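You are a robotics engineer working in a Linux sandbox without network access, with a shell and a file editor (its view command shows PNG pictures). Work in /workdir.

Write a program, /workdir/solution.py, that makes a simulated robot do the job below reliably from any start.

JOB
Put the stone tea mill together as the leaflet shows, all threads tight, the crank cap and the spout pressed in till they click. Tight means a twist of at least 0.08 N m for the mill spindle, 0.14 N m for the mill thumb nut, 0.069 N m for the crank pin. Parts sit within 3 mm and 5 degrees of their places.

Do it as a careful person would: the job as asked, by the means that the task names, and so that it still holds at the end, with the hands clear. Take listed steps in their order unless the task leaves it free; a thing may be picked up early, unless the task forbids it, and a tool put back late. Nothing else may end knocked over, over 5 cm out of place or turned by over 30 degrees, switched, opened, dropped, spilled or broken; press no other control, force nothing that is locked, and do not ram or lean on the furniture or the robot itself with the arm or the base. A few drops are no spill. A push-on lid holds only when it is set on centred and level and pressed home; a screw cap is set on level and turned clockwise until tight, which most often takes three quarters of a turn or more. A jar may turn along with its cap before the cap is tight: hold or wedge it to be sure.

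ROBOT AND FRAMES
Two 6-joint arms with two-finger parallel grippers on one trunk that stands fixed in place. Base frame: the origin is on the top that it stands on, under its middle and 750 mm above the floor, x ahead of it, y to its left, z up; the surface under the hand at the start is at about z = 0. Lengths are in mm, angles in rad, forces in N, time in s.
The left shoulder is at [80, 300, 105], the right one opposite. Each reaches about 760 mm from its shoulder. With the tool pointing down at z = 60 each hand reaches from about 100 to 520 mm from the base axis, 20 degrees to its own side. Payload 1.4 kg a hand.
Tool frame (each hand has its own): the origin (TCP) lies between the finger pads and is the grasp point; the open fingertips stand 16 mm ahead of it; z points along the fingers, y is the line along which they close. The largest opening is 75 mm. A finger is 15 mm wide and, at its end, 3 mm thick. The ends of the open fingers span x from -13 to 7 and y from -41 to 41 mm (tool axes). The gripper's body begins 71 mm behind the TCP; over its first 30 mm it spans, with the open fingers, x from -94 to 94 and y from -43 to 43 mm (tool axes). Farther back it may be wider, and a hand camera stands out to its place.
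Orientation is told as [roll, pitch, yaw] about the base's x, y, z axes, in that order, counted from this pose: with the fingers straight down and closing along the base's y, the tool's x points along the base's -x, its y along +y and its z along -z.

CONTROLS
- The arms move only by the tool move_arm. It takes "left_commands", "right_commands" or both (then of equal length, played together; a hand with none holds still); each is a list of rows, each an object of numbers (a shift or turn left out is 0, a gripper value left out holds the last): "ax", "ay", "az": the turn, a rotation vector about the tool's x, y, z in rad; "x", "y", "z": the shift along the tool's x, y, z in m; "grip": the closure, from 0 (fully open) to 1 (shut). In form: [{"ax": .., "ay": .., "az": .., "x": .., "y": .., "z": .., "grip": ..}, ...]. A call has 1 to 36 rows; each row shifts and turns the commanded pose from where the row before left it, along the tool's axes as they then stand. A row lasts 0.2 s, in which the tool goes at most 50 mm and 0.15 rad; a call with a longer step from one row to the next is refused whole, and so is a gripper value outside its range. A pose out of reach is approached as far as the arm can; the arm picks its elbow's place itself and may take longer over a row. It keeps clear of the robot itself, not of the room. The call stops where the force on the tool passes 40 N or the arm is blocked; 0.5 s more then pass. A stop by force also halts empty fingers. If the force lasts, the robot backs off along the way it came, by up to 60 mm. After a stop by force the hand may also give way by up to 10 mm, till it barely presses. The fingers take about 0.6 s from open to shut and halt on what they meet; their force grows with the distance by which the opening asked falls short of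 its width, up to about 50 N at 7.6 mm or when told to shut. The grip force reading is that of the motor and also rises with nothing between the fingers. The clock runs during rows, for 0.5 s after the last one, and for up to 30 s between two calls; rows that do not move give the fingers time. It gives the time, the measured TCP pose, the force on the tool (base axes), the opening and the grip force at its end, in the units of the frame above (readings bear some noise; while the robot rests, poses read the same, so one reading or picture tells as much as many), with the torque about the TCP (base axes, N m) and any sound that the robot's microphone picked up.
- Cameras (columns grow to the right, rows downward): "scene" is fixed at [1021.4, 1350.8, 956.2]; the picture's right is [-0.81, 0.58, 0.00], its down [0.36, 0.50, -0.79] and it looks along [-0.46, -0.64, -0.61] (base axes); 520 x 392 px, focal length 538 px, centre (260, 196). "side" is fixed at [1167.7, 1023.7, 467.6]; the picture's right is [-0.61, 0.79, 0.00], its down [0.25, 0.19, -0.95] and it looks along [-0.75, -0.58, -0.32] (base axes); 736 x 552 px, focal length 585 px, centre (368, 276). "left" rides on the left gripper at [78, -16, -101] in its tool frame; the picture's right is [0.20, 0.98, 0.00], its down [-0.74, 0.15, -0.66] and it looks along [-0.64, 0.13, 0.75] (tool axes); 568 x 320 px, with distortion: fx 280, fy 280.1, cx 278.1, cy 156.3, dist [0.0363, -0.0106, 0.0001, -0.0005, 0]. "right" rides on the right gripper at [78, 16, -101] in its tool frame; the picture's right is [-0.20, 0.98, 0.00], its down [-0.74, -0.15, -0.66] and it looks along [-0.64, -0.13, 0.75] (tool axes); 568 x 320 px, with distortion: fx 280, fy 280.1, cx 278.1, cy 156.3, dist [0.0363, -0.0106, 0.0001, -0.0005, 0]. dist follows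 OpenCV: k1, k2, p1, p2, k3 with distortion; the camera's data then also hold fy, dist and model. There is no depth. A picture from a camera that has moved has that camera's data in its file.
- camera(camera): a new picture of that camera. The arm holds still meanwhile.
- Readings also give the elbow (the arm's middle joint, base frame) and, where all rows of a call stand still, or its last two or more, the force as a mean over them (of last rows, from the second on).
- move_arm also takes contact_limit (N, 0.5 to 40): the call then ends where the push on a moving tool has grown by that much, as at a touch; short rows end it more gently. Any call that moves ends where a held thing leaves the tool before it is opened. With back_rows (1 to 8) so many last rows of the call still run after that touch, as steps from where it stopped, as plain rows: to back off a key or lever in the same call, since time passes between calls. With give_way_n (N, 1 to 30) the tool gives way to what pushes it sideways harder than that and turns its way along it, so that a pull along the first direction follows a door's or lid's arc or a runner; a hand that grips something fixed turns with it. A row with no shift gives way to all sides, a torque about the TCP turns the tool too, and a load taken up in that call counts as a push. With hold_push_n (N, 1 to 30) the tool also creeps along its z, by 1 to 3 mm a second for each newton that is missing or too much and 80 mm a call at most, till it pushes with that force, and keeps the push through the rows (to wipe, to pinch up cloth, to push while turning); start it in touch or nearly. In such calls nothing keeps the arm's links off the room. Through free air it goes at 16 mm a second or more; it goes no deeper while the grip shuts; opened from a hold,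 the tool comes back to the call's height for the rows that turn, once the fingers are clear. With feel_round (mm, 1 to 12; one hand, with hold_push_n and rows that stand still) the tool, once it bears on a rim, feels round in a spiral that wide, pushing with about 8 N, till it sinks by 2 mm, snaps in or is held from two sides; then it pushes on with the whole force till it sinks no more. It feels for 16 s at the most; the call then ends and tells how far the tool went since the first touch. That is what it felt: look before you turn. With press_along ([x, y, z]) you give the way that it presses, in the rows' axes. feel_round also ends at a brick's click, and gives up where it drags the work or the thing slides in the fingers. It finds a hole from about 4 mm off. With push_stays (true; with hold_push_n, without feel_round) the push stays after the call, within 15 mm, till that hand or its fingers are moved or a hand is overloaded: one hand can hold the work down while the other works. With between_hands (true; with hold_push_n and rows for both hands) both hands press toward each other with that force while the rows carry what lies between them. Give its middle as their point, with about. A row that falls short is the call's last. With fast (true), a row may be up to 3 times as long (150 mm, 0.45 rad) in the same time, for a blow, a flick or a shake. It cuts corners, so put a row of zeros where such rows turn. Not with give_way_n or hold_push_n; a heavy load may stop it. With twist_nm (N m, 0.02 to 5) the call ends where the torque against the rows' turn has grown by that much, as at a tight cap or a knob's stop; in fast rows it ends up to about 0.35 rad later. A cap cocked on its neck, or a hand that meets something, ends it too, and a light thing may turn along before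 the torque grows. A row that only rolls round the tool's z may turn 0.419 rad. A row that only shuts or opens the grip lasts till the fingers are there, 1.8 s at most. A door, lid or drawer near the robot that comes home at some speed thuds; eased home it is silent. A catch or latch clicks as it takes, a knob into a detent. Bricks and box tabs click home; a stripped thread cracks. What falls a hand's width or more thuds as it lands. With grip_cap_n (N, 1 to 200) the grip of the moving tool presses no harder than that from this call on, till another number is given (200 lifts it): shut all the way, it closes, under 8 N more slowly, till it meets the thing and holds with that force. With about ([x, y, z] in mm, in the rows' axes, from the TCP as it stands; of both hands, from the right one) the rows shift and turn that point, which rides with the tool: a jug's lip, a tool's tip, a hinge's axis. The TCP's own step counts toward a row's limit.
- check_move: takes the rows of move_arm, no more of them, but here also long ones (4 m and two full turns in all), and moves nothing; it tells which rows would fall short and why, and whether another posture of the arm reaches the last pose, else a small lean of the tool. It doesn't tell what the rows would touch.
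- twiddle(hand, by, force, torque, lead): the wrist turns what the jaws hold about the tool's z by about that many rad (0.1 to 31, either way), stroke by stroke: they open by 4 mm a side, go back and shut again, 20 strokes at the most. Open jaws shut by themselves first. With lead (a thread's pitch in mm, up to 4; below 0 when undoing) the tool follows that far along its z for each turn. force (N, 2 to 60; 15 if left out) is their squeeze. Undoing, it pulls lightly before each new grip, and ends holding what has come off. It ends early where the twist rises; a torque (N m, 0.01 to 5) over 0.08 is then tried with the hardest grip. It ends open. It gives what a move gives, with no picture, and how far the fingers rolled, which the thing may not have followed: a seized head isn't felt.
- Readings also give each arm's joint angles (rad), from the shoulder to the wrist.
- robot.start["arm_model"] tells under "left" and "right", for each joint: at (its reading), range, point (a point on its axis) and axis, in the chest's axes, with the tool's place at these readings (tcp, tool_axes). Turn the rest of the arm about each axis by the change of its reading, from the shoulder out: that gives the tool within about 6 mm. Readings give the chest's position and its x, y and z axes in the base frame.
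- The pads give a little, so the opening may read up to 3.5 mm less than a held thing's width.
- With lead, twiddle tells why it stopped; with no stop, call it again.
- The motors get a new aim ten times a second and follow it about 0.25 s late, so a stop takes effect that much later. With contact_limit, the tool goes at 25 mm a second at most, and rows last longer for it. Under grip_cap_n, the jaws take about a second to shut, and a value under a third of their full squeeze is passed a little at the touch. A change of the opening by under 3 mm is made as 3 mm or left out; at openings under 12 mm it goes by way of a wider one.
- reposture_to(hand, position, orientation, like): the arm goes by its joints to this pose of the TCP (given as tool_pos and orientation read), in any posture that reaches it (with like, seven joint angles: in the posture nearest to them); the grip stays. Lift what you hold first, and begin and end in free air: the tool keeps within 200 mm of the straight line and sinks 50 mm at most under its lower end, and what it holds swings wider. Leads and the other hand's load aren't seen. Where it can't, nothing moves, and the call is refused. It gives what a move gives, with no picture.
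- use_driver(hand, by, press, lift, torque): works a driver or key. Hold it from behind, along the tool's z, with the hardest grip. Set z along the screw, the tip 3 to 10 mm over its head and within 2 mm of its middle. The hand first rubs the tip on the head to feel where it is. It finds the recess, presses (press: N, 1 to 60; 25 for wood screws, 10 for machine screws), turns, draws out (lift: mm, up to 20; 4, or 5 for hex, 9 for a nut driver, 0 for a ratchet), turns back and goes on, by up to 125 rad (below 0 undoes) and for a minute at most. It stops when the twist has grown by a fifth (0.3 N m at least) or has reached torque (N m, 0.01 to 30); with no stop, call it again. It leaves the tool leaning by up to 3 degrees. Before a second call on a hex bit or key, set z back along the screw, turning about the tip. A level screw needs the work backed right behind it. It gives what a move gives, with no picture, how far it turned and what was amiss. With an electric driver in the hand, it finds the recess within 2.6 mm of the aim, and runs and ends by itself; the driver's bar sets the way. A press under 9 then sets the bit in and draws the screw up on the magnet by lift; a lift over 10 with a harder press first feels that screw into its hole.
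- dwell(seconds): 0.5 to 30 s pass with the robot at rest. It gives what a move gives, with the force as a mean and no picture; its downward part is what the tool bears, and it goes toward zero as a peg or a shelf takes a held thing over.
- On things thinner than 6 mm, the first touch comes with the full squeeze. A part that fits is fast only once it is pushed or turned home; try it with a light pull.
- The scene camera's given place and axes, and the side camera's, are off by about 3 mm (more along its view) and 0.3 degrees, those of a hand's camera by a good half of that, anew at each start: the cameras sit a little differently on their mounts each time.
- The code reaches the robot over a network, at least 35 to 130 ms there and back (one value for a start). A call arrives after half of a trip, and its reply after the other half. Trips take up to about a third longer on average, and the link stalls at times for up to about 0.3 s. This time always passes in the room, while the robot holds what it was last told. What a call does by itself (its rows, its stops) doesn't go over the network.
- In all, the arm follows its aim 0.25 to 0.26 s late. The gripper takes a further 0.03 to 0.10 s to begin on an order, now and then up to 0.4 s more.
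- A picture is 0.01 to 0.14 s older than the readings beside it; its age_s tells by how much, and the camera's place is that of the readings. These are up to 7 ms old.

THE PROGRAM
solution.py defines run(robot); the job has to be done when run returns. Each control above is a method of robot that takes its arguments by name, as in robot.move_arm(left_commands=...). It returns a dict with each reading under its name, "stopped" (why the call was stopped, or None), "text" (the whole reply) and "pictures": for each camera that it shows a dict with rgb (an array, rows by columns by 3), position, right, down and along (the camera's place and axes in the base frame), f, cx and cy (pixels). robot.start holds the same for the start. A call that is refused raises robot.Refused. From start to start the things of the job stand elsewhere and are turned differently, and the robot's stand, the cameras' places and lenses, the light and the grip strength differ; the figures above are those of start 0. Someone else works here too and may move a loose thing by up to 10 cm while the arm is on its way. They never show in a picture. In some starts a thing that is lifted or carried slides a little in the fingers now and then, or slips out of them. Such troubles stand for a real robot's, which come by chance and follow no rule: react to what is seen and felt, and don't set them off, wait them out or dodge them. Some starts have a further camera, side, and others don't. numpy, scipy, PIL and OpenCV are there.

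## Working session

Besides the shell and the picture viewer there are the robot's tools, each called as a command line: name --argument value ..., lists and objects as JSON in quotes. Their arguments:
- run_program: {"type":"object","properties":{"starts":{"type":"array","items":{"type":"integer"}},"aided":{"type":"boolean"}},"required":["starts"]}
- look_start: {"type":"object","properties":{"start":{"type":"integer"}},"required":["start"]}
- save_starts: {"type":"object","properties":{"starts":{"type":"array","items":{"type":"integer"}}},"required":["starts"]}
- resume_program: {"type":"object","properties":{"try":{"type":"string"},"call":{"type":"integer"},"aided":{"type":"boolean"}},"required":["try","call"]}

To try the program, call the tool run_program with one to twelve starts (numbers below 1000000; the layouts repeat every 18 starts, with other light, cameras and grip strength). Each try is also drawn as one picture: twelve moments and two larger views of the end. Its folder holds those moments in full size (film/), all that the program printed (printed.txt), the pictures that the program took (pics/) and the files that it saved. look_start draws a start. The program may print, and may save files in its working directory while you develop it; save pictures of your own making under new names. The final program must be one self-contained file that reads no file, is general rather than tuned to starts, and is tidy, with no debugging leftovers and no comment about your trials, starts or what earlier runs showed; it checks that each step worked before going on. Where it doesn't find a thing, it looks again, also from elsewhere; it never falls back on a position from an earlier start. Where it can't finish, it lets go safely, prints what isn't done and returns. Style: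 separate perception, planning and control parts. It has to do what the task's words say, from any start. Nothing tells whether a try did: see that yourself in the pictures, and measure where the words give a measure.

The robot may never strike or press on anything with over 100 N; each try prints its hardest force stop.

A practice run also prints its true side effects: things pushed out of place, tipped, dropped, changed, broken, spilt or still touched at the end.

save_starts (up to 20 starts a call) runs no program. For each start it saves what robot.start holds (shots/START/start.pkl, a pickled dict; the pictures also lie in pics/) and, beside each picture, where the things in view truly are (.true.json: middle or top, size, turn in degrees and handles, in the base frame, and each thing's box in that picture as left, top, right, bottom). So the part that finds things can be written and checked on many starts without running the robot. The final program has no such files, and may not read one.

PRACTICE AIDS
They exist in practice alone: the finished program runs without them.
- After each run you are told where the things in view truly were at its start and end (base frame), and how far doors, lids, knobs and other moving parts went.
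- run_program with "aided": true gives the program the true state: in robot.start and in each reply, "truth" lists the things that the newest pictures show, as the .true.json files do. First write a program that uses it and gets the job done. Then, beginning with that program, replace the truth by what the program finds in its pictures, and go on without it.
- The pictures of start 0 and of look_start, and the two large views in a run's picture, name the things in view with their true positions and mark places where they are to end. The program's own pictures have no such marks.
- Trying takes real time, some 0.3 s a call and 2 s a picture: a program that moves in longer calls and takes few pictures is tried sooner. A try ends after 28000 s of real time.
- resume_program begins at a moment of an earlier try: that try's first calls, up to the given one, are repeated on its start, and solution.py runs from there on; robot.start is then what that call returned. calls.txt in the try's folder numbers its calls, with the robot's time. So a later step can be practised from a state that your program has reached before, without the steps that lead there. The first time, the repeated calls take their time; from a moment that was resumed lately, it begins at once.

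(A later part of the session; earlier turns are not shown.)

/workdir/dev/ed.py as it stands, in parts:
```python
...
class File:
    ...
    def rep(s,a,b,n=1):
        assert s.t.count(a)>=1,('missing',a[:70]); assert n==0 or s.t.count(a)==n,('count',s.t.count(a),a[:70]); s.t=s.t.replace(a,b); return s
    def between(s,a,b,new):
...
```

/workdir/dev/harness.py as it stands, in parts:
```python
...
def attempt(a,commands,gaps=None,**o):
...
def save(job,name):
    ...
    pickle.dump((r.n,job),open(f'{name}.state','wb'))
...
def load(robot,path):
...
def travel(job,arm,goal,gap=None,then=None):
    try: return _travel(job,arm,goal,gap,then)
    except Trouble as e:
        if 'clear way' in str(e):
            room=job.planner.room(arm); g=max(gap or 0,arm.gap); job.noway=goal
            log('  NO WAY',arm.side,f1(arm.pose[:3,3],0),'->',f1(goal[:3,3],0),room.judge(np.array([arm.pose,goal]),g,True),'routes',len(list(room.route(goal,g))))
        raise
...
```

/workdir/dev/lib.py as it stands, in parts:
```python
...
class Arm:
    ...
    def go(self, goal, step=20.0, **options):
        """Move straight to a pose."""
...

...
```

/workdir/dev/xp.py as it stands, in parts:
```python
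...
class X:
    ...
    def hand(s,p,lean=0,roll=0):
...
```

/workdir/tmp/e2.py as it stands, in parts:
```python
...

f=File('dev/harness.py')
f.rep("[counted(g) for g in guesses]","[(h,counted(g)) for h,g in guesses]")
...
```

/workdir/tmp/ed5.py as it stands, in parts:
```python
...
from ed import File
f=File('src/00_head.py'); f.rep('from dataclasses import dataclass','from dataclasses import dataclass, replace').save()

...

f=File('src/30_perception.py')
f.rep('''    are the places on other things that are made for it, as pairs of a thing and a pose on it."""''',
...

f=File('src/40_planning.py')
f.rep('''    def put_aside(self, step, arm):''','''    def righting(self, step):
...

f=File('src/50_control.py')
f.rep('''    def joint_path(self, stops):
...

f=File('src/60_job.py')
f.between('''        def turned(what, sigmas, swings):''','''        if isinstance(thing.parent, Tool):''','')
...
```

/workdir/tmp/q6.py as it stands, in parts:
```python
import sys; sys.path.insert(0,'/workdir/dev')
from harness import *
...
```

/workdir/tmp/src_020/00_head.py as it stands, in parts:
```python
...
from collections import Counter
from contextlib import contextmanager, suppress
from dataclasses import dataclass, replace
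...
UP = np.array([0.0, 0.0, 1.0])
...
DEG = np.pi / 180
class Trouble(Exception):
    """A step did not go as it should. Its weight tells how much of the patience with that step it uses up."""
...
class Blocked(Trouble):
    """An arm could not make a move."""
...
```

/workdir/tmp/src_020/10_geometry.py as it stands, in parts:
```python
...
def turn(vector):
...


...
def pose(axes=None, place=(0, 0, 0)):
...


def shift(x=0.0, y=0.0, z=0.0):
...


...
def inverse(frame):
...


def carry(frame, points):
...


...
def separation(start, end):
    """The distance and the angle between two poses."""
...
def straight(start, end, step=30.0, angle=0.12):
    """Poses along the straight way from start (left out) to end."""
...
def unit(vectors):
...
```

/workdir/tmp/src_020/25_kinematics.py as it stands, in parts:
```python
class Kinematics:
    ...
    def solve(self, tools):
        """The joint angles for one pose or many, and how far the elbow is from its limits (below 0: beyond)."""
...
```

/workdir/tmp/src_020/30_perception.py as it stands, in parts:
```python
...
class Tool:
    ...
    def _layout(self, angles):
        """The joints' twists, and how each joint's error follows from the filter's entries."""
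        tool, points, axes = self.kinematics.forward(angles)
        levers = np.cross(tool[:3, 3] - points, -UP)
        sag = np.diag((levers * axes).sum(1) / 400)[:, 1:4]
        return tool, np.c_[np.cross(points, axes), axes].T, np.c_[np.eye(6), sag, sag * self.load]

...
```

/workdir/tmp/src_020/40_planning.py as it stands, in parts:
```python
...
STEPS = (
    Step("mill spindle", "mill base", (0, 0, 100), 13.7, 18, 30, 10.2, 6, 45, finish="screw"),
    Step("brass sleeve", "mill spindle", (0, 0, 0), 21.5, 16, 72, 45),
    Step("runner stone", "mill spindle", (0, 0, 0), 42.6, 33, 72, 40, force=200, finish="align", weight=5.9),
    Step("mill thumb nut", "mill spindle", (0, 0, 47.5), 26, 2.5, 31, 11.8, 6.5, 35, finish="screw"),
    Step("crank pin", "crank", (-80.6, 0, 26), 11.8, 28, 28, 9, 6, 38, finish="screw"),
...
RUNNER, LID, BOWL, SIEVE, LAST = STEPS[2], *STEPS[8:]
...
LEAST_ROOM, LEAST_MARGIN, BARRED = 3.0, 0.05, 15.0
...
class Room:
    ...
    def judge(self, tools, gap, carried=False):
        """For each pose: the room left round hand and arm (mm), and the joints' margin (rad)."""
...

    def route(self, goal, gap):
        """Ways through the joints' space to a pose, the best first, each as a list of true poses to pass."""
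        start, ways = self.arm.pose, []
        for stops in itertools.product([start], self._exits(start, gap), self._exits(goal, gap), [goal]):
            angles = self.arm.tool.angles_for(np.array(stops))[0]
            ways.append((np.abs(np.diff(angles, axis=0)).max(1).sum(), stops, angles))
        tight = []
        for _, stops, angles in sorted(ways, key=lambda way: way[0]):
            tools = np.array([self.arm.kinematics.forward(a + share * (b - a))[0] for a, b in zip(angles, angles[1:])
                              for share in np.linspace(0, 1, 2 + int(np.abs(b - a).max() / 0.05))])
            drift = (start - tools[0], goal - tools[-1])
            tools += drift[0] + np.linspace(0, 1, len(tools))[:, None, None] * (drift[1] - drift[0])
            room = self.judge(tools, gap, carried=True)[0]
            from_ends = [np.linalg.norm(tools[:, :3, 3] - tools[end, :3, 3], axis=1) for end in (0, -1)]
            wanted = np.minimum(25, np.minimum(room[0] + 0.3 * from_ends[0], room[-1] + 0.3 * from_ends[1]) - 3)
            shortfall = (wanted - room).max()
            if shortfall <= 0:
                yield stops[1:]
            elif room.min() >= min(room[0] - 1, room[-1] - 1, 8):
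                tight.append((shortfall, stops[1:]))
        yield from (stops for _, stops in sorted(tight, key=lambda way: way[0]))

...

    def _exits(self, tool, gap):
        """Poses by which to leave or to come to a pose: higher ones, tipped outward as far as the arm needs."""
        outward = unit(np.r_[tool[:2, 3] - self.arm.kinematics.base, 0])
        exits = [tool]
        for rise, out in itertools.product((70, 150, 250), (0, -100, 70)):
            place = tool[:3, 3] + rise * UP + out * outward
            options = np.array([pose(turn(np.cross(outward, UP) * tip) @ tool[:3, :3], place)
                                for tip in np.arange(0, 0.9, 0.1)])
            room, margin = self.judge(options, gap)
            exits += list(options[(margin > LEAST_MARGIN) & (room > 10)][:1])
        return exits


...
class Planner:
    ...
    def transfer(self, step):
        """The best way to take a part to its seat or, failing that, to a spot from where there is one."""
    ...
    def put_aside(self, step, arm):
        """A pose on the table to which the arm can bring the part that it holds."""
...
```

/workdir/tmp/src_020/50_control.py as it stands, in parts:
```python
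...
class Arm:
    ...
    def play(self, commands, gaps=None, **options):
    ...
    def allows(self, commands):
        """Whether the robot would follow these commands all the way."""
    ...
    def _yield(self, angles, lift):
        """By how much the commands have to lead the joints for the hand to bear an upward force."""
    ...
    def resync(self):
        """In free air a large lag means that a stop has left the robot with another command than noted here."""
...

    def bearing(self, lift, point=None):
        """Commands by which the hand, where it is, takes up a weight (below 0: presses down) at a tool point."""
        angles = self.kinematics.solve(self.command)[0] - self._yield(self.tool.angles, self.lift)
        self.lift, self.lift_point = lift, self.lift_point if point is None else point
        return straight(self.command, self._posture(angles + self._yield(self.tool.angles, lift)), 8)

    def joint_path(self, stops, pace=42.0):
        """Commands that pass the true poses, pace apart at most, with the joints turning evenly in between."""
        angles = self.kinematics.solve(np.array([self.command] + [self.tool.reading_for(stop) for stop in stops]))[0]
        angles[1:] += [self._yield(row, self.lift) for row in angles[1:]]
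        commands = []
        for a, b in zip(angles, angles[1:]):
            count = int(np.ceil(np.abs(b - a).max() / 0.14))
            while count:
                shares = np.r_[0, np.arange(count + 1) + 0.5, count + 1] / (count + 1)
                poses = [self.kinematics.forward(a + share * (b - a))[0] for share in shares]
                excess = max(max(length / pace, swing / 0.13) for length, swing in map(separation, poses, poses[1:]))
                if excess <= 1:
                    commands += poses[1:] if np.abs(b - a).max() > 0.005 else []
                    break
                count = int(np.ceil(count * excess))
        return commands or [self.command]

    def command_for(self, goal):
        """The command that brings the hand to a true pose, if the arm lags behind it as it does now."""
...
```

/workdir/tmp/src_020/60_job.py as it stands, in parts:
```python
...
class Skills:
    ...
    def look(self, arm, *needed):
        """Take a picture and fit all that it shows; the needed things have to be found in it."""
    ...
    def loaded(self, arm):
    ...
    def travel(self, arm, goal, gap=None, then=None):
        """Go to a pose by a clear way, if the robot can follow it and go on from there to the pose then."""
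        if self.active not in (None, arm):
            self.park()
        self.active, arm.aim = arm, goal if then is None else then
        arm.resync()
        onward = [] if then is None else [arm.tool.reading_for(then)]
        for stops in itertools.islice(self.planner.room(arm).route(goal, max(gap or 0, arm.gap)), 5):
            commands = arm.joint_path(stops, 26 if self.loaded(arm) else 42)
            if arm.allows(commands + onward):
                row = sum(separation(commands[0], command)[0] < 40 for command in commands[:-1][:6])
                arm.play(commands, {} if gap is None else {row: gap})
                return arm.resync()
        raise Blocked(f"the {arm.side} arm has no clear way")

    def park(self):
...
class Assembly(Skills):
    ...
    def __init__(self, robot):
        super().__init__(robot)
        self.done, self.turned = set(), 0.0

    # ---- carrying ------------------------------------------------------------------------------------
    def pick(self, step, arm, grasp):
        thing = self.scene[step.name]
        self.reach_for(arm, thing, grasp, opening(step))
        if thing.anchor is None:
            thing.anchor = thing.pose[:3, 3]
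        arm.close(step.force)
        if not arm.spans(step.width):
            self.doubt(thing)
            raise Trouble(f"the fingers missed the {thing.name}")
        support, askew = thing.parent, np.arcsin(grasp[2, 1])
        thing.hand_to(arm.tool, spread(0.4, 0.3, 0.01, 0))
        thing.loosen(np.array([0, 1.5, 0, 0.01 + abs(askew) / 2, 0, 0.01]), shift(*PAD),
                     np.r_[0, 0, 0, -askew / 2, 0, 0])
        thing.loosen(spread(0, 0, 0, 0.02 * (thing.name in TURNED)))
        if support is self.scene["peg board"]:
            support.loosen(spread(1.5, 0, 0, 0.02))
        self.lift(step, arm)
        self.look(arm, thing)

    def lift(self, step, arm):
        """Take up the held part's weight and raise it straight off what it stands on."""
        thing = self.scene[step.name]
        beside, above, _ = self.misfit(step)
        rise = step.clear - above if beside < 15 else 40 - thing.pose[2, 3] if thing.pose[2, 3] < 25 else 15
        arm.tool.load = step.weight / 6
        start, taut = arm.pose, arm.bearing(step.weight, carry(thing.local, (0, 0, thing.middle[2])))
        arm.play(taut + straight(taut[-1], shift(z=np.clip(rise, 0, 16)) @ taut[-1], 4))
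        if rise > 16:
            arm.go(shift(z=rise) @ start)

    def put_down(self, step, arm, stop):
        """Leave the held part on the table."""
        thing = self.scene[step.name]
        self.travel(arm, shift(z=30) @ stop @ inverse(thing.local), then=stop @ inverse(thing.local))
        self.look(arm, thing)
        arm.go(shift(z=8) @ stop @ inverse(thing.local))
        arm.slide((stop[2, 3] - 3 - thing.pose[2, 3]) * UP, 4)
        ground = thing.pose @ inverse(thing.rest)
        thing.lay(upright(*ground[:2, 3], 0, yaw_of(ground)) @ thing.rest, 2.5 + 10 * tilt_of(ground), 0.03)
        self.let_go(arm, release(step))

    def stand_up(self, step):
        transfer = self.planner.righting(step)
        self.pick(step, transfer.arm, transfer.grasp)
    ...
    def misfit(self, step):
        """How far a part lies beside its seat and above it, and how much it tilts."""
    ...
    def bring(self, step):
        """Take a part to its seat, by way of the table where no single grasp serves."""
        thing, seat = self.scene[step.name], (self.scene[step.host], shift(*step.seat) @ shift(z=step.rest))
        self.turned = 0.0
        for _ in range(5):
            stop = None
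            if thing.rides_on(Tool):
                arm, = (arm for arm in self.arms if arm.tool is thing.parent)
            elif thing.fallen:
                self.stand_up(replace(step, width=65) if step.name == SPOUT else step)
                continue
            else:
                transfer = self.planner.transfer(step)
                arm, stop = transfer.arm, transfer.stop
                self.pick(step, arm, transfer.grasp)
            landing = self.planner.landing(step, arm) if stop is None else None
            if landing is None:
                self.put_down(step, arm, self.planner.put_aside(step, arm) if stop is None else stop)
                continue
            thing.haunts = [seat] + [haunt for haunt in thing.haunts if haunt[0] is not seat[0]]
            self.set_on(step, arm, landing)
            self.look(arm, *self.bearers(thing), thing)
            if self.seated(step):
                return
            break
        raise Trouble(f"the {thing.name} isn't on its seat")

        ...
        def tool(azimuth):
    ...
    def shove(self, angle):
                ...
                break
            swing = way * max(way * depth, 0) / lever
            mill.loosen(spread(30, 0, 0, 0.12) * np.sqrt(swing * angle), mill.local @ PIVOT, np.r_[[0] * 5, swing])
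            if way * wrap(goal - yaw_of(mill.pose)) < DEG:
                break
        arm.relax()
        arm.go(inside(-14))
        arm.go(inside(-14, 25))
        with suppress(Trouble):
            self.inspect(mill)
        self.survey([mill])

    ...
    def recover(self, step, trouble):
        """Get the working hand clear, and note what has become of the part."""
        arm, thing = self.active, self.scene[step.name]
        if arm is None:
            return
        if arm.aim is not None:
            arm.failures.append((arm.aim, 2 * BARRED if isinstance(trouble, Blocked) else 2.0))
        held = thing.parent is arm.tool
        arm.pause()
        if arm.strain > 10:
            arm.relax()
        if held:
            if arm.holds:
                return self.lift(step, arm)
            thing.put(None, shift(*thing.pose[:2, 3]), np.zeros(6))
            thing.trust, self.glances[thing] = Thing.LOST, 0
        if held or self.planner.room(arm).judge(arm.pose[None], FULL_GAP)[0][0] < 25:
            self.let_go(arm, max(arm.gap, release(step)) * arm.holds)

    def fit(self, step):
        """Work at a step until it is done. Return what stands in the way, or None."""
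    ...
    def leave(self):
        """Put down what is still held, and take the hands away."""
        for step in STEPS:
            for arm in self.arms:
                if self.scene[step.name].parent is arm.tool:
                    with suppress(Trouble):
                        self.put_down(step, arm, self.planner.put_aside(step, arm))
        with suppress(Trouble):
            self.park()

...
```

View /workdir/tmp/s73.png

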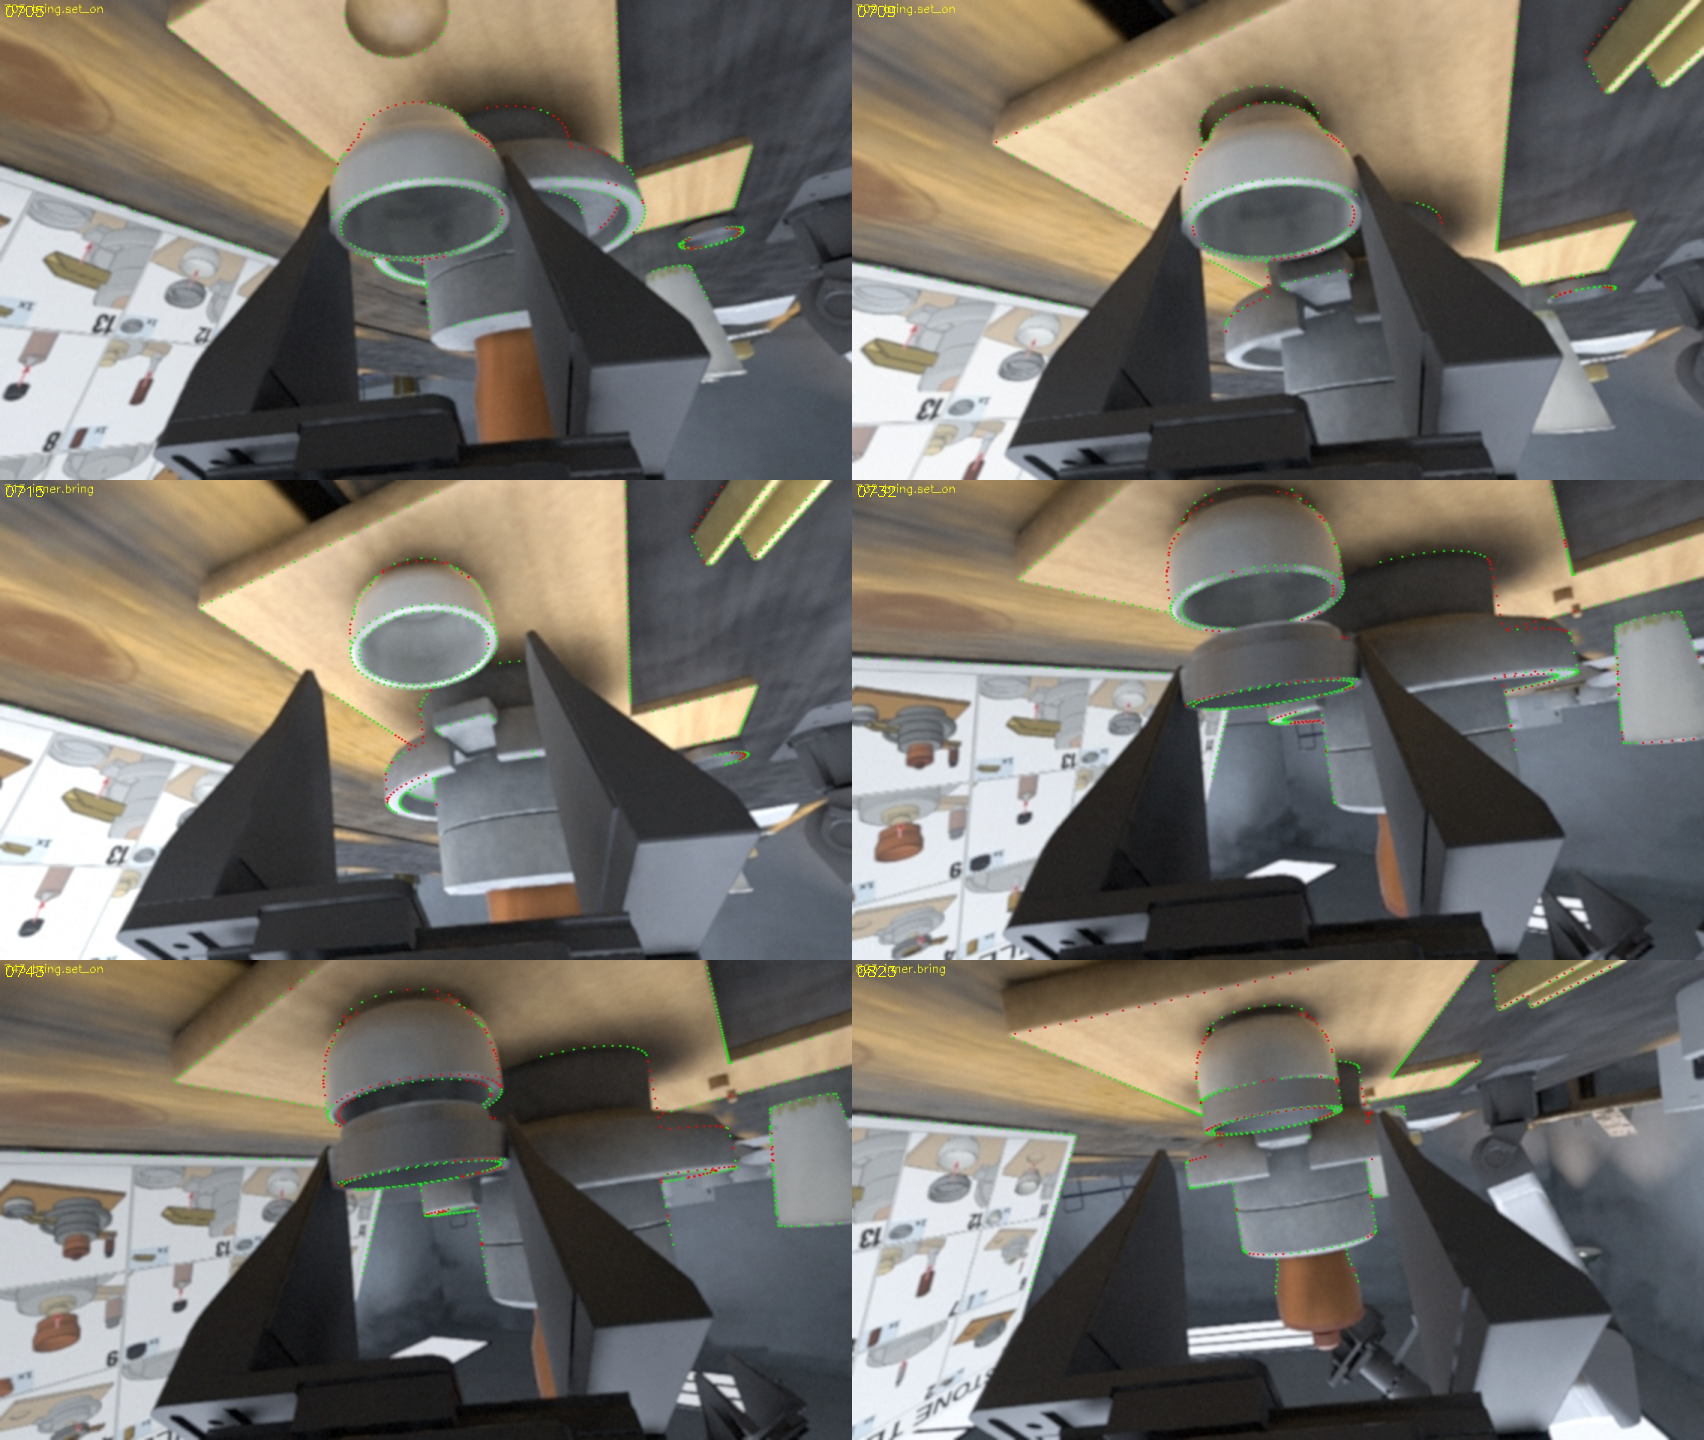

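```bash
cd /workdir; cat > tmp/e21.py <<'E'
import sys; sys.path.insert(0,'/workdir/dev')
from ed import File
f=File('src/40_planning.py')
f.rep('''    def _exits(self, tool, gap):''','''    def inward(self, tool, radius):
        """The level shift that brings a pose as near to a radius round the arm's base as the load has room for."""
        outward = np.r_[tool[:2, 3] - self.arm.kinematics.base, 0]
        shifts = -unit(outward) * np.arange(0, max(np.linalg.norm(outward) - radius, 1), 10)[:, None]
        room = self.judge(np.array([shift(*offset) @ tool for offset in shifts]), self.arm.gap, carried=True)[0]
        return shifts[np.argmax(np.r_[room[1:] < LEAST_ROOM, True])]

    def _exits(self, tool, gap):''')
f.save()
f=File('src/60_job.py')
f.between('    def lift(self, step, arm):','        arm.go(shift(z=8) @ stop','''    def lift(self, step, arm):
        """Take up the held part's weight and raise it straight off what it stands on. A heavy one is drawn in at
        once, as the outstretched arm can't hold it for long."""
        thing = self.scene[step.name]
        beside, above, _ = self.misfit(step)
        rise = step.clear - above if beside < 15 else 40 - thing.pose[2, 3] if thing.pose[2, 3] < 25 else 15
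        arm.tool.load = step.weight / 6
        start, taut = arm.pose, arm.bearing(step.weight, carry(thing.local, (0, 0, thing.middle[2])))
        raised, inward = shift(z=np.clip(rise, 0, 16)), np.eye(4)
        commands = taut + straight(taut[-1], raised @ taut[-1], 4)
        if step.weight and beside > 15:
            inward = shift(*self.planner.room(arm).inward(raised @ start, 570))
            commands += straight(commands[-1], inward @ commands[-1], 15)
        arm.play(commands)
        if rise > 16:
            arm.go(shift(z=rise) @ inward @ start)

    def put_down(self, step, arm, stop):
        """Leave the held part on the table, even if the picture doesn't tell how it lies in the hand."""
        thing = self.scene[step.name]
        self.travel(arm, shift(z=30) @ stop @ inverse(thing.local), then=stop @ inverse(thing.local))
        with suppress(Trouble) if arm.holds else nullcontext():
            self.look(arm, thing)
''')
f.rep('''        self.done, self.turned = set(), 0.0
''','''        self.done, self.turned, self.fumbles = set(), 0.0, 0
''')
f.rep('''        support, askew = thing.parent, np.arcsin(grasp[2, 1])
''','''        support, askew, self.fumbles = thing.parent, np.arcsin(grasp[2, 1]), 0
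''')
f.rep('''        """Take a part to its seat, by way of the table where no single grasp serves."""''',
'''        """Take a part to its seat, by way of the table where no single grasp serves or a grasp keeps failing."""''')
f.rep('''if stop is None else None
            if landing is None:''','''if stop is None and self.fumbles < 3 else None
            if landing is None:''')
f.rep('''            if arm.holds:
                return self.lift(step, arm)
''','''            if arm.holds:
                self.fumbles += 1
                return self.lift(step, arm)
''')
f.between('''        for step in STEPS:
            for arm in self.arms:
                if self.scene''','''        with suppress(Trouble):
            self.park()''','''        for step, arm, _ in itertools.product(STEPS, self.arms, range(4)):
            try:
                if self.scene[step.name].parent is arm.tool:
                    self.put_down(step, arm, self.planner.put_aside(step, arm))
            except Trouble as trouble:
                with suppress(Trouble):
                    self.recover(step, trouble)
''')
f.save()
f=File('src/00_head.py'); f.rep('import contextmanager, suppress','import contextmanager, nullcontext, suppress'); f.save()
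E
python3 tmp/e21.py && ./build.sh; sed -n 1,60p src/10_geometry.py | head -90; grep -n "def straight" -A8 src/10_geometry.py
cat > solution.py <<'E'
import sys; sys.path.insert(0,'/workdir/dev')
from harness import *
def run(robot):
    job=load(robot,'/workdir/runs/019_start78/s1.state'); G['step']=RUNNER; job.fumbles=0
    t=job.planner.transfer(RUNNER); arm=t.arm
    job.pick(RUNNER,arm,t.grasp)
    print('after pick',arm.pose[:3,3],'lag %.1f %.3f'%separation(arm.command,arm.tool.reading),arm.kinematics.solve(arm.command)[0]-arm.tool.angles)
    arm.go(shift(z=60)@arm.pose)
    out=unit(np.r_[arm.pose[:2,3]-arm.kinematics.base,0])
    for k in range(7):
        P=arm.pose; goal=pose(turn(np.cross(out,UP)*0.1)@P[:3,:3],P[:3,3])
        why=arm.attempt(straight(arm.command,arm.command_for(goal),10))
        print(k,arm.kinematics.solve(arm.command)[0]-arm.tool.angles,'p',arm.pose[:3,3],'lean %.0f'%(np.arccos(-arm.pose[2,2])/DEG),'lag %.1f %.3f'%separation(arm.command,arm.tool.reading),why)
        if why: break
E
```

```text
# ======================================================================================================
# Geometry
# ======================================================================================================

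def turn(vector):
    return Rotation.from_rotvec(np.asarray(vector, float)).as_matrix()


def turn_vector(matrix):
    return Rotation.from_matrix(matrix).as_rotvec()


def pose(axes=None, place=(0, 0, 0)):
    result = np.eye(4)
    result[:3, 3] = place
    if axes is not None:
        result[:3, :3] = axes
    return result


def shift(x=0.0, y=0.0, z=0.0):
    return pose(None, (x, y, z))


def upright(x=0.0, y=0.0, z=0.0, yaw=0.0):
    return pose(turn(UP * yaw), (x, y, z))


def nudge(twist):
    return pose(turn(twist[3:]), twist[:3])


def rigid(frame):
    """The pose cleared of the rounding errors that pile up in products."""
    return pose(turn(turn_vector(frame[:3, :3])), frame[:3, 3])


def inverse(frame):
    return pose(frame[:3, :3].T, -frame[:3, :3].T @ frame[:3, 3])


def carry(frame, points):
    return np.asarray(points, float) @ frame[:3, :3].T + frame[:3, 3]


def adjoint(frame):
    """The matrix that takes a twist (shift, turn) in this frame to one about the base's origin."""
    axes = frame[:3, :3]
    return np.block([[axes, np.cross(frame[:3, 3], axes.T).T], [np.zeros((3, 3)), axes]])


def blend(start, end, share):
    axes = turn(share * turn_vector(end[:3, :3] @ start[:3, :3].T)) @ start[:3, :3]
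    return pose(axes, start[:3, 3] + share * (end[:3, 3] - start[:3, 3]))


def separation(start, end):
    """The distance and the angle between two poses."""
    return (np.linalg.norm(end[:3, 3] - start[:3, 3]),
            np.linalg.norm(turn_vector(start[:3, :3].T @ end[:3, :3])))
63:def straight(start, end, step=30.0, angle=0.12):
64-    """Poses along the straight way from start (left out) to end."""
65-    length, swing = separation(start, end)
66-    count = int(max(1, np.ceil(length / step), np.ceil(swing / angle)))
67-    return [blend(start, end, k / count) for k in range(1, count + 1)]
68-
69-
70-def yaw_of(frame):
71-    return np.arctan2(frame[1, 0] - frame[0, 1], frame[0, 0] + frame[1, 1])
```

resume_program --try "019_start78" --call 159 --aided true

```text
start 78: the program ran to its end; ended at 324 s after 15 calls; force stops 0; side effects: mill base is still touched; mill runner is still touched; picture: runs/023_start78/film.png
truly, at the start (base frame, mm): mill base middle [304.0, 593.0, 55.0], turned 92.0 degrees; brass sleeve middle [286.0, 411.0, 30.0], turned 84.0 degrees; runner stone middle [461.0, 833.0, 23.0], turned -69.0 degrees; crank grip middle [354.0, 404.0, 32.0], turned 84.0 degrees; copper hopper middle [91.0, 676.0, 25.0], turned 54.0 degrees; hopper lid middle [169.0, 817.0, 17.0], turned 93.0 degrees; powder bowl middle [430.0, 214.0, 17.0], turned 99.0 degrees; powder sieve middle [318.0, 237.0, 9.0], turned 88.0 degrees; mill spindle middle [279.0, 344.0, 40.0], turned 84.0 degrees; mill thumb nut middle [414.0, 330.0, 18.0], turned 84.0 degrees; crank pin middle [347.0, 337.0, 43.0], turned 84.0 degrees; crank cap middle [421.0, 397.0, 18.0], turned 84.0 degrees; bamboo spout middle [448.0, 583.0, 9.0],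 turned 126.0 degrees; paper cup middle [388.0, -192.0, 73.0], turned 100.0 degrees; peg board middle [350.0, 370.0, 10.0], turned 84.0 degrees; paper cup middle [397.0, 47.0, 73.0], turned 102.0 degrees
truly, at the end (base frame, mm): mill base middle [304.0, 593.0, 55.0], turned 92.0 degrees; brass sleeve middle [306.0, 553.0, 120.0], turned 107.0 degrees; runner stone middle [406.0, 772.0, 97.0], turned -68.0 degrees; crank grip middle [353.0, 404.0, 32.0], turned 84.0 degrees; copper hopper middle [91.0, 676.0, 25.0], turned 54.0 degrees; hopper lid middle [169.0, 817.0, 17.0], turned 93.0 degrees; powder bowl middle [430.0, 214.0, 17.0], turned 99.0 degrees; powder sieve middle [318.0, 237.0, 9.0], turned 88.0 degrees; mill spindle middle [306.0, 553.0, 130.0], turned 107.0 degrees; mill thumb nut middle [414.0, 330.0, 18.0], turned 84.0 degrees; crank pin middle [346.0, 336.0, 43.0], turned 84.0 degrees; crank cap middle [421.0, 397.0, 18.0], turned 84.0 degrees; bamboo spout middle [448.0, 583.0, 9.0], turned 126.0 degrees; paper cup middle [388.0, -192.0, 73.0], turned 100.0 degrees; peg board middle [350.0, 370.0, 10.0], turned 84.0 degrees
after pick [421.28 754.85  83.7 ] lag 66.0 0.185 [ 0.01 -0.05 -0.04 -0.1   0.01 -0.  ]
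0 [ 0.01 -0.05 -0.01 -0.14  0.01 -0.01] p [421.44 755.57 147.03] lean 60 lag 62.6 0.194 None
1 [ 0.01 -0.05 -0.02 -0.13  0.   -0.  ] p [419.04 753.11 142.45] lean 65 lag 68.8 0.205 None
2 [0. 0. 0. 0. 0. 0.] p [410.89 746.44 119.13] lean 66 lag 0.0 0.000 stopped in row 1 (left hand): the arm was blocked; the commanded pose is now the measured one
```

```bash
cd /workdir; cat > tmp/e22.py <<'E'
import sys; sys.path.insert(0,'/workdir/dev')
from ed import File
f=File('src/40_planning.py')
f.between('    def inward(self, tool, radius):','    def _exits(self','')
f.rep('''    def route(self, goal, gap):
        """Ways through the joints' space to a pose, the best first, each as a list of true poses to pass."""
        start, ways = self.arm.pose, []
''','''    def route(self, start, goal, gap):
        """Ways through the joints' space between two poses, the best first, each as the true poses to pass."""
        ways = []
''')
f.save()
f=File('src/30_perception.py'); f.rep('sag * self.load]','sag * self.load / 6]'); f.save()
f=File('src/50_control.py')
f.rep('''    def bearing(self, lift, point=None):
        """Commands by which the hand, where it is, takes up a weight (below 0: presses down) at a tool point."""''',
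'''    def bearing(self, lift, point=None):
        """Commands by which the hand, where it is, takes up a weight (below 0: presses down) at a tool point."""''')
f.rep('''        """Commands that pass the true poses, pace apart at most, with the joints turning evenly in between."""''',
'''        """Commands that take the load past the true poses, pace apart at most, with the joints turning evenly."""''')
f.rep('angles[1:] += [self._yield(row, self.lift) for row in angles[1:]]','angles[1:] += [self._yield(row, self.tool.load) for row in angles[1:]]')
f.save()
f=File('src/60_job.py')
f.between('''        for stops in itertools.islice(self.planner.room(arm).route(''','''        raise Blocked(f"the {arm.side} arm has no clear way")''','''        take_off = [arm.pose, shift(z=30) @ arm.pose] if arm.lift < arm.tool.load else []
        ways = self.planner.room(arm).route(take_off[-1] if take_off else arm.pose, goal, max(gap or 0, arm.gap))
        for stops in itertools.islice(ways, 5):
            commands = arm.joint_path([*take_off, *stops], 26 if self.loaded(arm) else 42)
            if arm.allows(commands + onward):
                row = sum(separation(commands[0], command)[0] < 40 for command in commands[:-1][:6])
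                arm.play(commands, {} if gap is None else {row: gap})
                arm.lift = arm.tool.load
                return arm.resync()
''')
f.between('    def lift(self, step, arm):','    def put_down(','''    def lift(self, step, arm):
        """Raise the held part straight off what it stands on, and tell whether that was done. A heavy one on the
        table is taken up only as it is carried off, since the outstretched arm can't hold it still."""
        thing = self.scene[step.name]
        beside, above, _ = self.misfit(step)
        arm.tool.load, arm.lift_point = step.weight, carry(thing.local, (0, 0, thing.middle[2]))
        if step.weight and beside >= 15:
            return False
        rise = step.clear - above if beside < 15 else 40 - thing.pose[2, 3] if thing.pose[2, 3] < 25 else 15
        start, taut = arm.pose, arm.bearing(step.weight)
        arm.play(taut + straight(taut[-1], shift(z=np.clip(rise, 0, 16)) @ taut[-1], 4))
        if rise > 16:
            arm.go(shift(z=rise) @ start)
        return True

''')
f.rep('''        self.lift(step, arm)
        self.look(arm, thing)
''','''        if self.lift(step, arm):
            self.look(arm, thing)
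''')
f.save()
f=File('dev/harness.py'); f.rep('room.route(goal,g)','room.route(arm.pose,goal,g)'); f.save()
E
python3 tmp/e22.py && ./build.sh; grep -n "lift_point\|\.lift\b\|tool.load\|\.route(" src/*.py tmp/m1.py tmp/q3.py dev/mock.py | cut -c1-190
cat > solution.py <<'E'
import sys; sys.path.insert(0,'/workdir/dev')
from harness import *
def run(robot):
    job=load(robot,'/workdir/runs/019_start78/s1.state'); job.fumbles=0
    print(job.fit(RUNNER))
E
```

```text
src/50_control.py:13:        self.lift, self.lift_point, self.clicked = 0.0, PAD, False
src/50_control.py:79:                self.command, self.lift = self.tool.reading, 0.0
src/50_control.py:117:        return (np.cross(carry(tool, self.lift_point) - points, lift * UP) * axes).sum(1) / self.STIFFNESS
src/50_control.py:126:        return self._posture(self.tool.angles + self._yield(self.tool.angles, self.lift))
src/50_control.py:144:        angles = self.kinematics.solve(self.command)[0] - self._yield(self.tool.angles, self.lift)
src/50_control.py:145:        self.lift, self.lift_point = lift, self.lift_point if point is None else point
src/50_control.py:151:        angles[1:] += [self._yield(row, self.tool.load) for row in angles[1:]]
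src/60_job.py:149:        take_off = [arm.pose, shift(z=30) @ arm.pose] if arm.lift < arm.tool.load else []
src/60_job.py:150:        ways = self.planner.room(arm).route(take_off[-1] if take_off else arm.pose, goal, max(gap or 0, arm.gap))
src/60_job.py:156:                arm.lift = arm.tool.load
src/60_job.py:180:        if arm.lift:
src/60_job.py:182:        arm.tool.load = 0.0
src/60_job.py:215:        if self.lift(step, arm):
src/60_job.py:223:        arm.tool.load, arm.lift_point = step.weight, carry(thing.local, (0, 0, thing.middle[2]))
src/60_job.py:535:                return self.lift(step, arm)
```

resume_program --try "019_start78" --call 159 --aided true

```text
start 78: the program ran to its end; ended at 368 s after 46 calls; force stops 0; side effects: none; picture: runs/024_start78/film.png
truly, at the start (base frame, mm): mill base middle [304.0, 593.0, 55.0], turned 92.0 degrees; brass sleeve middle [286.0, 411.0, 30.0], turned 84.0 degrees; runner stone middle [461.0, 833.0, 23.0], turned -69.0 degrees; crank grip middle [354.0, 404.0, 32.0], turned 84.0 degrees; copper hopper middle [91.0, 676.0, 25.0], turned 54.0 degrees; hopper lid middle [169.0, 817.0, 17.0], turned 93.0 degrees; powder bowl middle [430.0, 214.0, 17.0], turned 99.0 degrees; powder sieve middle [318.0, 237.0, 9.0], turned 88.0 degrees; mill spindle middle [279.0, 344.0, 40.0], turned 84.0 degrees; mill thumb nut middle [414.0, 330.0, 18.0], turned 84.0 degrees; crank pin middle [347.0, 337.0, 43.0], turned 84.0 degrees; crank cap middle [421.0, 397.0, 18.0], turned 84.0 degrees; bamboo spout middle [448.0, 583.0, 9.0], turned 126.0 degrees; paper cup middle [388.0, -192.0, 73.0], turned 100.0 degrees; peg board middle [350.0, 370.0, 10.0], turned 84.0 degrees; paper cup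 middle [397.0, 47.0, 73.0], turned 102.0 degrees
truly, at the end (base frame, mm): mill base middle [304.0, 593.0, 55.0], turned 92.0 degrees; brass sleeve middle [306.0, 553.0, 120.0], turned 107.0 degrees; runner stone middle [305.0, 531.0, 123.0], turned 86.0 degrees; crank grip middle [353.0, 404.0, 32.0], turned 84.0 degrees; copper hopper middle [91.0, 676.0, 25.0], turned 54.0 degrees; hopper lid middle [169.0, 817.0, 17.0], turned 93.0 degrees; powder bowl middle [430.0, 214.0, 17.0], turned 99.0 degrees; powder sieve middle [318.0, 237.0, 9.0], turned 88.0 degrees; mill spindle middle [306.0, 553.0, 130.0], turned 107.0 degrees; mill thumb nut middle [414.0, 330.0, 18.0], turned 84.0 degrees; crank pin middle [346.0, 336.0, 43.0], turned 84.0 degrees; crank cap middle [421.0, 397.0, 18.0], turned 84.0 degrees; bamboo spout middle [448.0, 583.0, 9.0], turned 126.0 degrees; peg board middle [350.0, 370.0, 10.0], turned 84.0 degrees; paper cup middle [388.0, -192.0, 73.0], turned 100.0 degrees
None
```

```bash
cd /workdir; cut -c1-180 runs/024_start78/log.txt | head -60
```

```text
===== 2 runner stone
        plan transfer left cost 1.3 stop False cpu0.1
 161  308.2 l reach_for.travel     n21 p(438,762,84) lag(-4.3,4.3,-3.7) F(3,4,0) Tz0.00 g66.2/0  
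 162        need stone=0.71 guesses 1 moved (-0.1,0.2,-0.0) 0.0deg
 162        look reach_for.look   cam(0.0,0.0,0.0) crank=0.48 
 163  309.9 l reach_for.go         n3  p(456,790,68) lag(-4.3,1.3,1.4) F(-3,-4,-1) Tz0.00 g66.2/0  
 164        need stone=0.62 guesses 1 moved (-0.3,0.4,-0.0) 0.0deg
 164        look reach_for.look   cam(0.0,0.0,0.0) crank=0.46 
 165  311.1 l reach_for.go         n2  p(463,808,50) lag(-3.5,1.7,2.2) F(-4,-5,-1) Tz0.01 g66.2/0  
 166  311.9 l reach_for.go         n1  p(467,810,47) lag(-2.0,0.7,2.2) F(-4,-4,-0) Tz-0.04 g66.2/0  
 167  312.7 l settle.slide         n1  p(465,812,48) lag(-2.4,1.8,3.4) F(-2,-2,1) Tz0.01 g66.2/0  
 168  314.3 l pick.close           n1  p(465,812,48) lag(-2.5,1.8,3.5) F(-0,-1,1) Tz0.04 g42.2/55  
 170  320.2 l set_on.travel        n25 p(306,555,223) lag(-4.8,-9.1,-31.8) F(3,1,-4) Tz-0.03 g42.2/55 rel(2.0,-3.8,74.6)(0.1,0.7)  
 171        look set_on.look      cam(-0.1,-0.1,-0.8) lid=0.60 leaflet=1.00 
 171        need stone=0.65 guesses 10 moved (-0.9,0.7,0.3) 0.5deg
 171        need base=1.00 guesses 0 moved (0.0,0.0,0.0) 0.0deg
 172  321.8 l line_up.go           n1  p(303,553,217) lag(-6.2,-9.2,-31.3) F(2,-0,-6) Tz0.03 g42.2/55 rel(0.6,0.9,69.1)(-0.1,-0.1)  
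 173  322.9 l line_up.go           n2  p(302,552,194) lag(-8.4,-9.7,-31.3) F(3,1,-4) Tz0.05 g42.2/55 rel(0.2,1.4,46.1)(-0.1,-0.1)  
 174        look set_on.look      cam(-1.0,-0.2,-0.7) hopper=1.00 lid=0.79 leaflet=0.97 
 174        need stone=0.72 guesses 4 moved (-0.1,-0.0,-0.2) 0.2deg
 175  324.2 l line_up.go           n1  p(303,552,192) lag(-8.7,-10.5,-31.1) F(0,0,-4) Tz0.00 g42.2/55 rel(0.2,0.6,43.9)(-0.1,0.1)  
 176  325.6 l lower.slide          n4  p(303,552,180) lag(-8.9,-10.7,-31.3) F(0,0,-5) Tz0.02 g42.2/55 rel(0.0,0.8,32.1)(-0.0,0.0)  
 177  326.7 l set_on.go            n3  p(304,552,170) lag(-9.4,-11.1,-31.1) F(0,0,-5) Tz0.01 g42.2/56 rel(-0.1,-0.1,21.4)(-0.1,0.1)  
 178  327.9 l set_on.go            n3  p(303,551,158) lag(-10.5,-12.1,-31.8) F(1,0,-5) Tz-0.02 g42.2/55 rel(-0.7,0.6,9.7)(-0.0,0.1)  
 179  329.1 l lower.slide          n3  p(304,552,148) lag(-9.7,-11.6,-27.6) F(0,-0,-2) Tz-0.01 g42.2/55 rel(0.0,-0.6,0.1)(-0.4,0.6)  
 180  330.7 l set_on.let_go        n5  p(303,551,147) lag(1.8,1.4,6.0) F(1,2,2) Tz0.01 g42.2/55  
 181  332.5 l let_go.open          n1  p(303,553,149) lag(1.2,2.2,6.2) F(-1,-0,1) Tz0.02 g56.2/0  
 182  333.8 l let_go.go            n4  p(293,512,169) lag(-0.4,1.4,-1.3) F(0,1,-0) Tz0.00 g56.2/0  
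 183        look bring.look       cam(0.7,-0.2,0.1) base=1.00 spindle=0.83 hopper=0.73 lid=0.82 leaflet=1.00 
 183        need stone=0.62 guesses 1 moved (0.8,-1.1,-0.1) 0.2deg
 183        look bring.look       cam(0.0,-0.0,0.0) crank=0.81 
 185  340.1 l look_out.travel      n18 p(261,561,307) lag(1.2,-1.6,-0.3) F(-1,-1,-0) Tz-0.01 g75.0/0  
 186        look inspect.look     cam(-0.2,-0.9,0.1) base=0.96 board=1.00 spindle=0.64 stone=0.68 hopper=0.97 lid=0.79 leaflet=1.00 
 186        need crank=0.85 guesses 0 moved (-0.0,-0.0,-0.0) 0.1deg
        plan strokes left(10,-39,131) cpu0.4
 188  345.7 l reach_for.travel     n21 p(295,549,200) lag(-1.7,1.2,1.8) F(-2,-1,-2) Tz0.03 g67.0/0  
 189        look reach_for.look   cam(-0.3,0.2,-0.1) base=0.93 spindle=0.69 sleeve=0.54 hopper=0.89 lid=0.77 spout=0.75 
 189        need stone=0.77 guesses 1 moved (-0.4,-0.1,-0.1) 0.1deg
 189        look reach_for.look   cam(0.0,-0.0,-0.0) crank=0.78 
 190  347.2 l reach_for.go         n2  p(301,551,174) lag(-0.8,1.0,0.3) F(1,0,1) Tz0.02 g67.0/0  
 191        look reach_for.look   cam(-0.2,0.2,-0.1) base=0.90 spindle=0.70 lid=0.80 spout=0.75 
 191        need stone=0.72 guesses 1 moved (-0.0,0.0,-0.1) 0.0deg
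 191        look reach_for.look   cam(0.0,0.0,-0.0) crank=0.84 
 192  348.4 l reach_for.go         n1  p(302,555,156) lag(-1.1,1.9,0.6) F(4,2,2) Tz0.00 g67.0/0  
 193  349.2 l reach_for.go         n1  p(303,553,150) lag(-0.9,0.9,0.6) F(1,2,3) Tz0.01 g67.0/0  
 196  351.9 l inner.align          n10 p(300,559,150) lag(-1.8,1.0,1.1) F(-0,-2,-1) Tz0.01 g67.0/0  
 197  353.4 l align.close          n1  p(301,558,150) lag(-0.8,0.1,1.0) F(0,1,1) Tz0.10 g43.0/44  
 198  357.8 l inner.align          n19 p(306,556,150) lag(-1.3,1.4,1.7) F(1,2,2) Tz-0.14 g42.4/40  
 199  358.8 l align.open           n1  p(307,555,150) lag(-0.5,1.0,1.7) F(0,-0,-0) Tz-0.02 g66.4/0  
 200  361.6 l inner.align          n11 p(302,556,149) lag(-0.7,2.0,1.7) F(-1,-2,-1) Tz0.04 g66.4/0  
 201  362.3 l let_go.open          n1  p(302,556,150) lag(-0.8,2.0,1.8) F(-0,-1,-0) Tz-0.01 g66.4/0  
 202  363.7 l let_go.go            n4  p(296,549,198) lag(-1.0,0.6,1.2) F(-3,-2,-3) Tz0.04 g66.4/0  
 204  368.3 l look_out.travel      n15 p(311,491,298) lag(0.4,1.8,-0.3) F(1,1,3) Tz-0.05 g75.0/0  
 205        look inspect.look     cam(-0.4,0.8,-0.5) base=0.93 spindle=0.68 stone=0.88 lid=0.79 leaflet=0.89 
 205        need crank=0.70 guesses 6 moved (0.0,0.2,-0.1) 5.0deg
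DONE runner stone call 205 t 368 in mill (-0.2,0.2,100.3) yaw -6
SAVED s2 call 205 t 368.3
```

```bash
cd /workdir; cat > solution.py <<'E'
import sys; sys.path.insert(0,'/workdir/dev')
from harness import *
def run(robot):
    job=load(robot,'/workdir/runs/019_start78/t174.state'); job.fumbles=0; G['step']=RUNNER
    job.recover(RUNNER,Trouble('slipped'))
    print(job.fit(RUNNER))
E
```

```text
(no output)
```

resume_program --try "019_start78" --call 174 --aided true

```text
start 78: the program ran to its end; ended at 450 s after 88 calls; force stops 0; side effects: none; picture: runs/025_start78/film.png
truly, at the start (base frame, mm): mill base middle [304.0, 593.0, 55.0], turned 92.0 degrees; brass sleeve middle [286.0, 411.0, 30.0], turned 84.0 degrees; runner stone middle [461.0, 833.0, 23.0], turned -69.0 degrees; crank grip middle [354.0, 404.0, 32.0], turned 84.0 degrees; copper hopper middle [91.0, 676.0, 25.0], turned 54.0 degrees; hopper lid middle [169.0, 817.0, 17.0], turned 93.0 degrees; powder bowl middle [430.0, 214.0, 17.0], turned 99.0 degrees; powder sieve middle [318.0, 237.0, 9.0], turned 88.0 degrees; mill spindle middle [279.0, 344.0, 40.0], turned 84.0 degrees; mill thumb nut middle [414.0, 330.0, 18.0], turned 84.0 degrees; crank pin middle [347.0, 337.0, 43.0], turned 84.0 degrees; crank cap middle [421.0, 397.0, 18.0], turned 84.0 degrees; bamboo spout middle [448.0, 583.0, 9.0], turned 126.0 degrees; paper cup middle [388.0, -192.0, 73.0], turned 100.0 degrees; peg board middle [350.0, 370.0, 10.0], turned 84.0 degrees; paper cup middle [397.0, 47.0, 73.0], turned 102.0 degrees
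truly, at the end (base frame, mm): mill base middle [305.0, 593.0, 55.0], turned 92.0 degrees; brass sleeve middle [305.0, 553.0, 120.0], turned 107.0 degrees; runner stone middle [307.0, 531.0, 123.0], turned 93.0 degrees; crank grip middle [353.0, 404.0, 32.0], turned 84.0 degrees; copper hopper middle [91.0, 676.0, 25.0], turned 54.0 degrees; hopper lid middle [169.0, 817.0, 17.0], turned 93.0 degrees; powder bowl middle [430.0, 214.0, 17.0], turned 99.0 degrees; powder sieve middle [318.0, 237.0, 9.0], turned 88.0 degrees; mill spindle middle [306.0, 553.0, 130.0], turned 107.0 degrees; mill thumb nut middle [414.0, 330.0, 18.0], turned 84.0 degrees; crank pin middle [346.0, 336.0, 43.0], turned 84.0 degrees; crank cap middle [421.0, 397.0, 18.0], turned 84.0 degrees; bamboo spout middle [448.0, 583.0, 9.0], turned 126.0 degrees; peg board middle [350.0, 370.0, 10.0], turned 84.0 degrees; paper cup middle [388.0, -192.0, 73.0], turned 100.0 degrees
TROUBLE runner stone | slipped | call 174 in 
TROUBLE runner stone | the runner stone has slipped | call 178 in inner.bring.set_on.look
TROUBLE runner stone | the runner stone has slipped | call 183 in inner.bring.set_on.look
None
```

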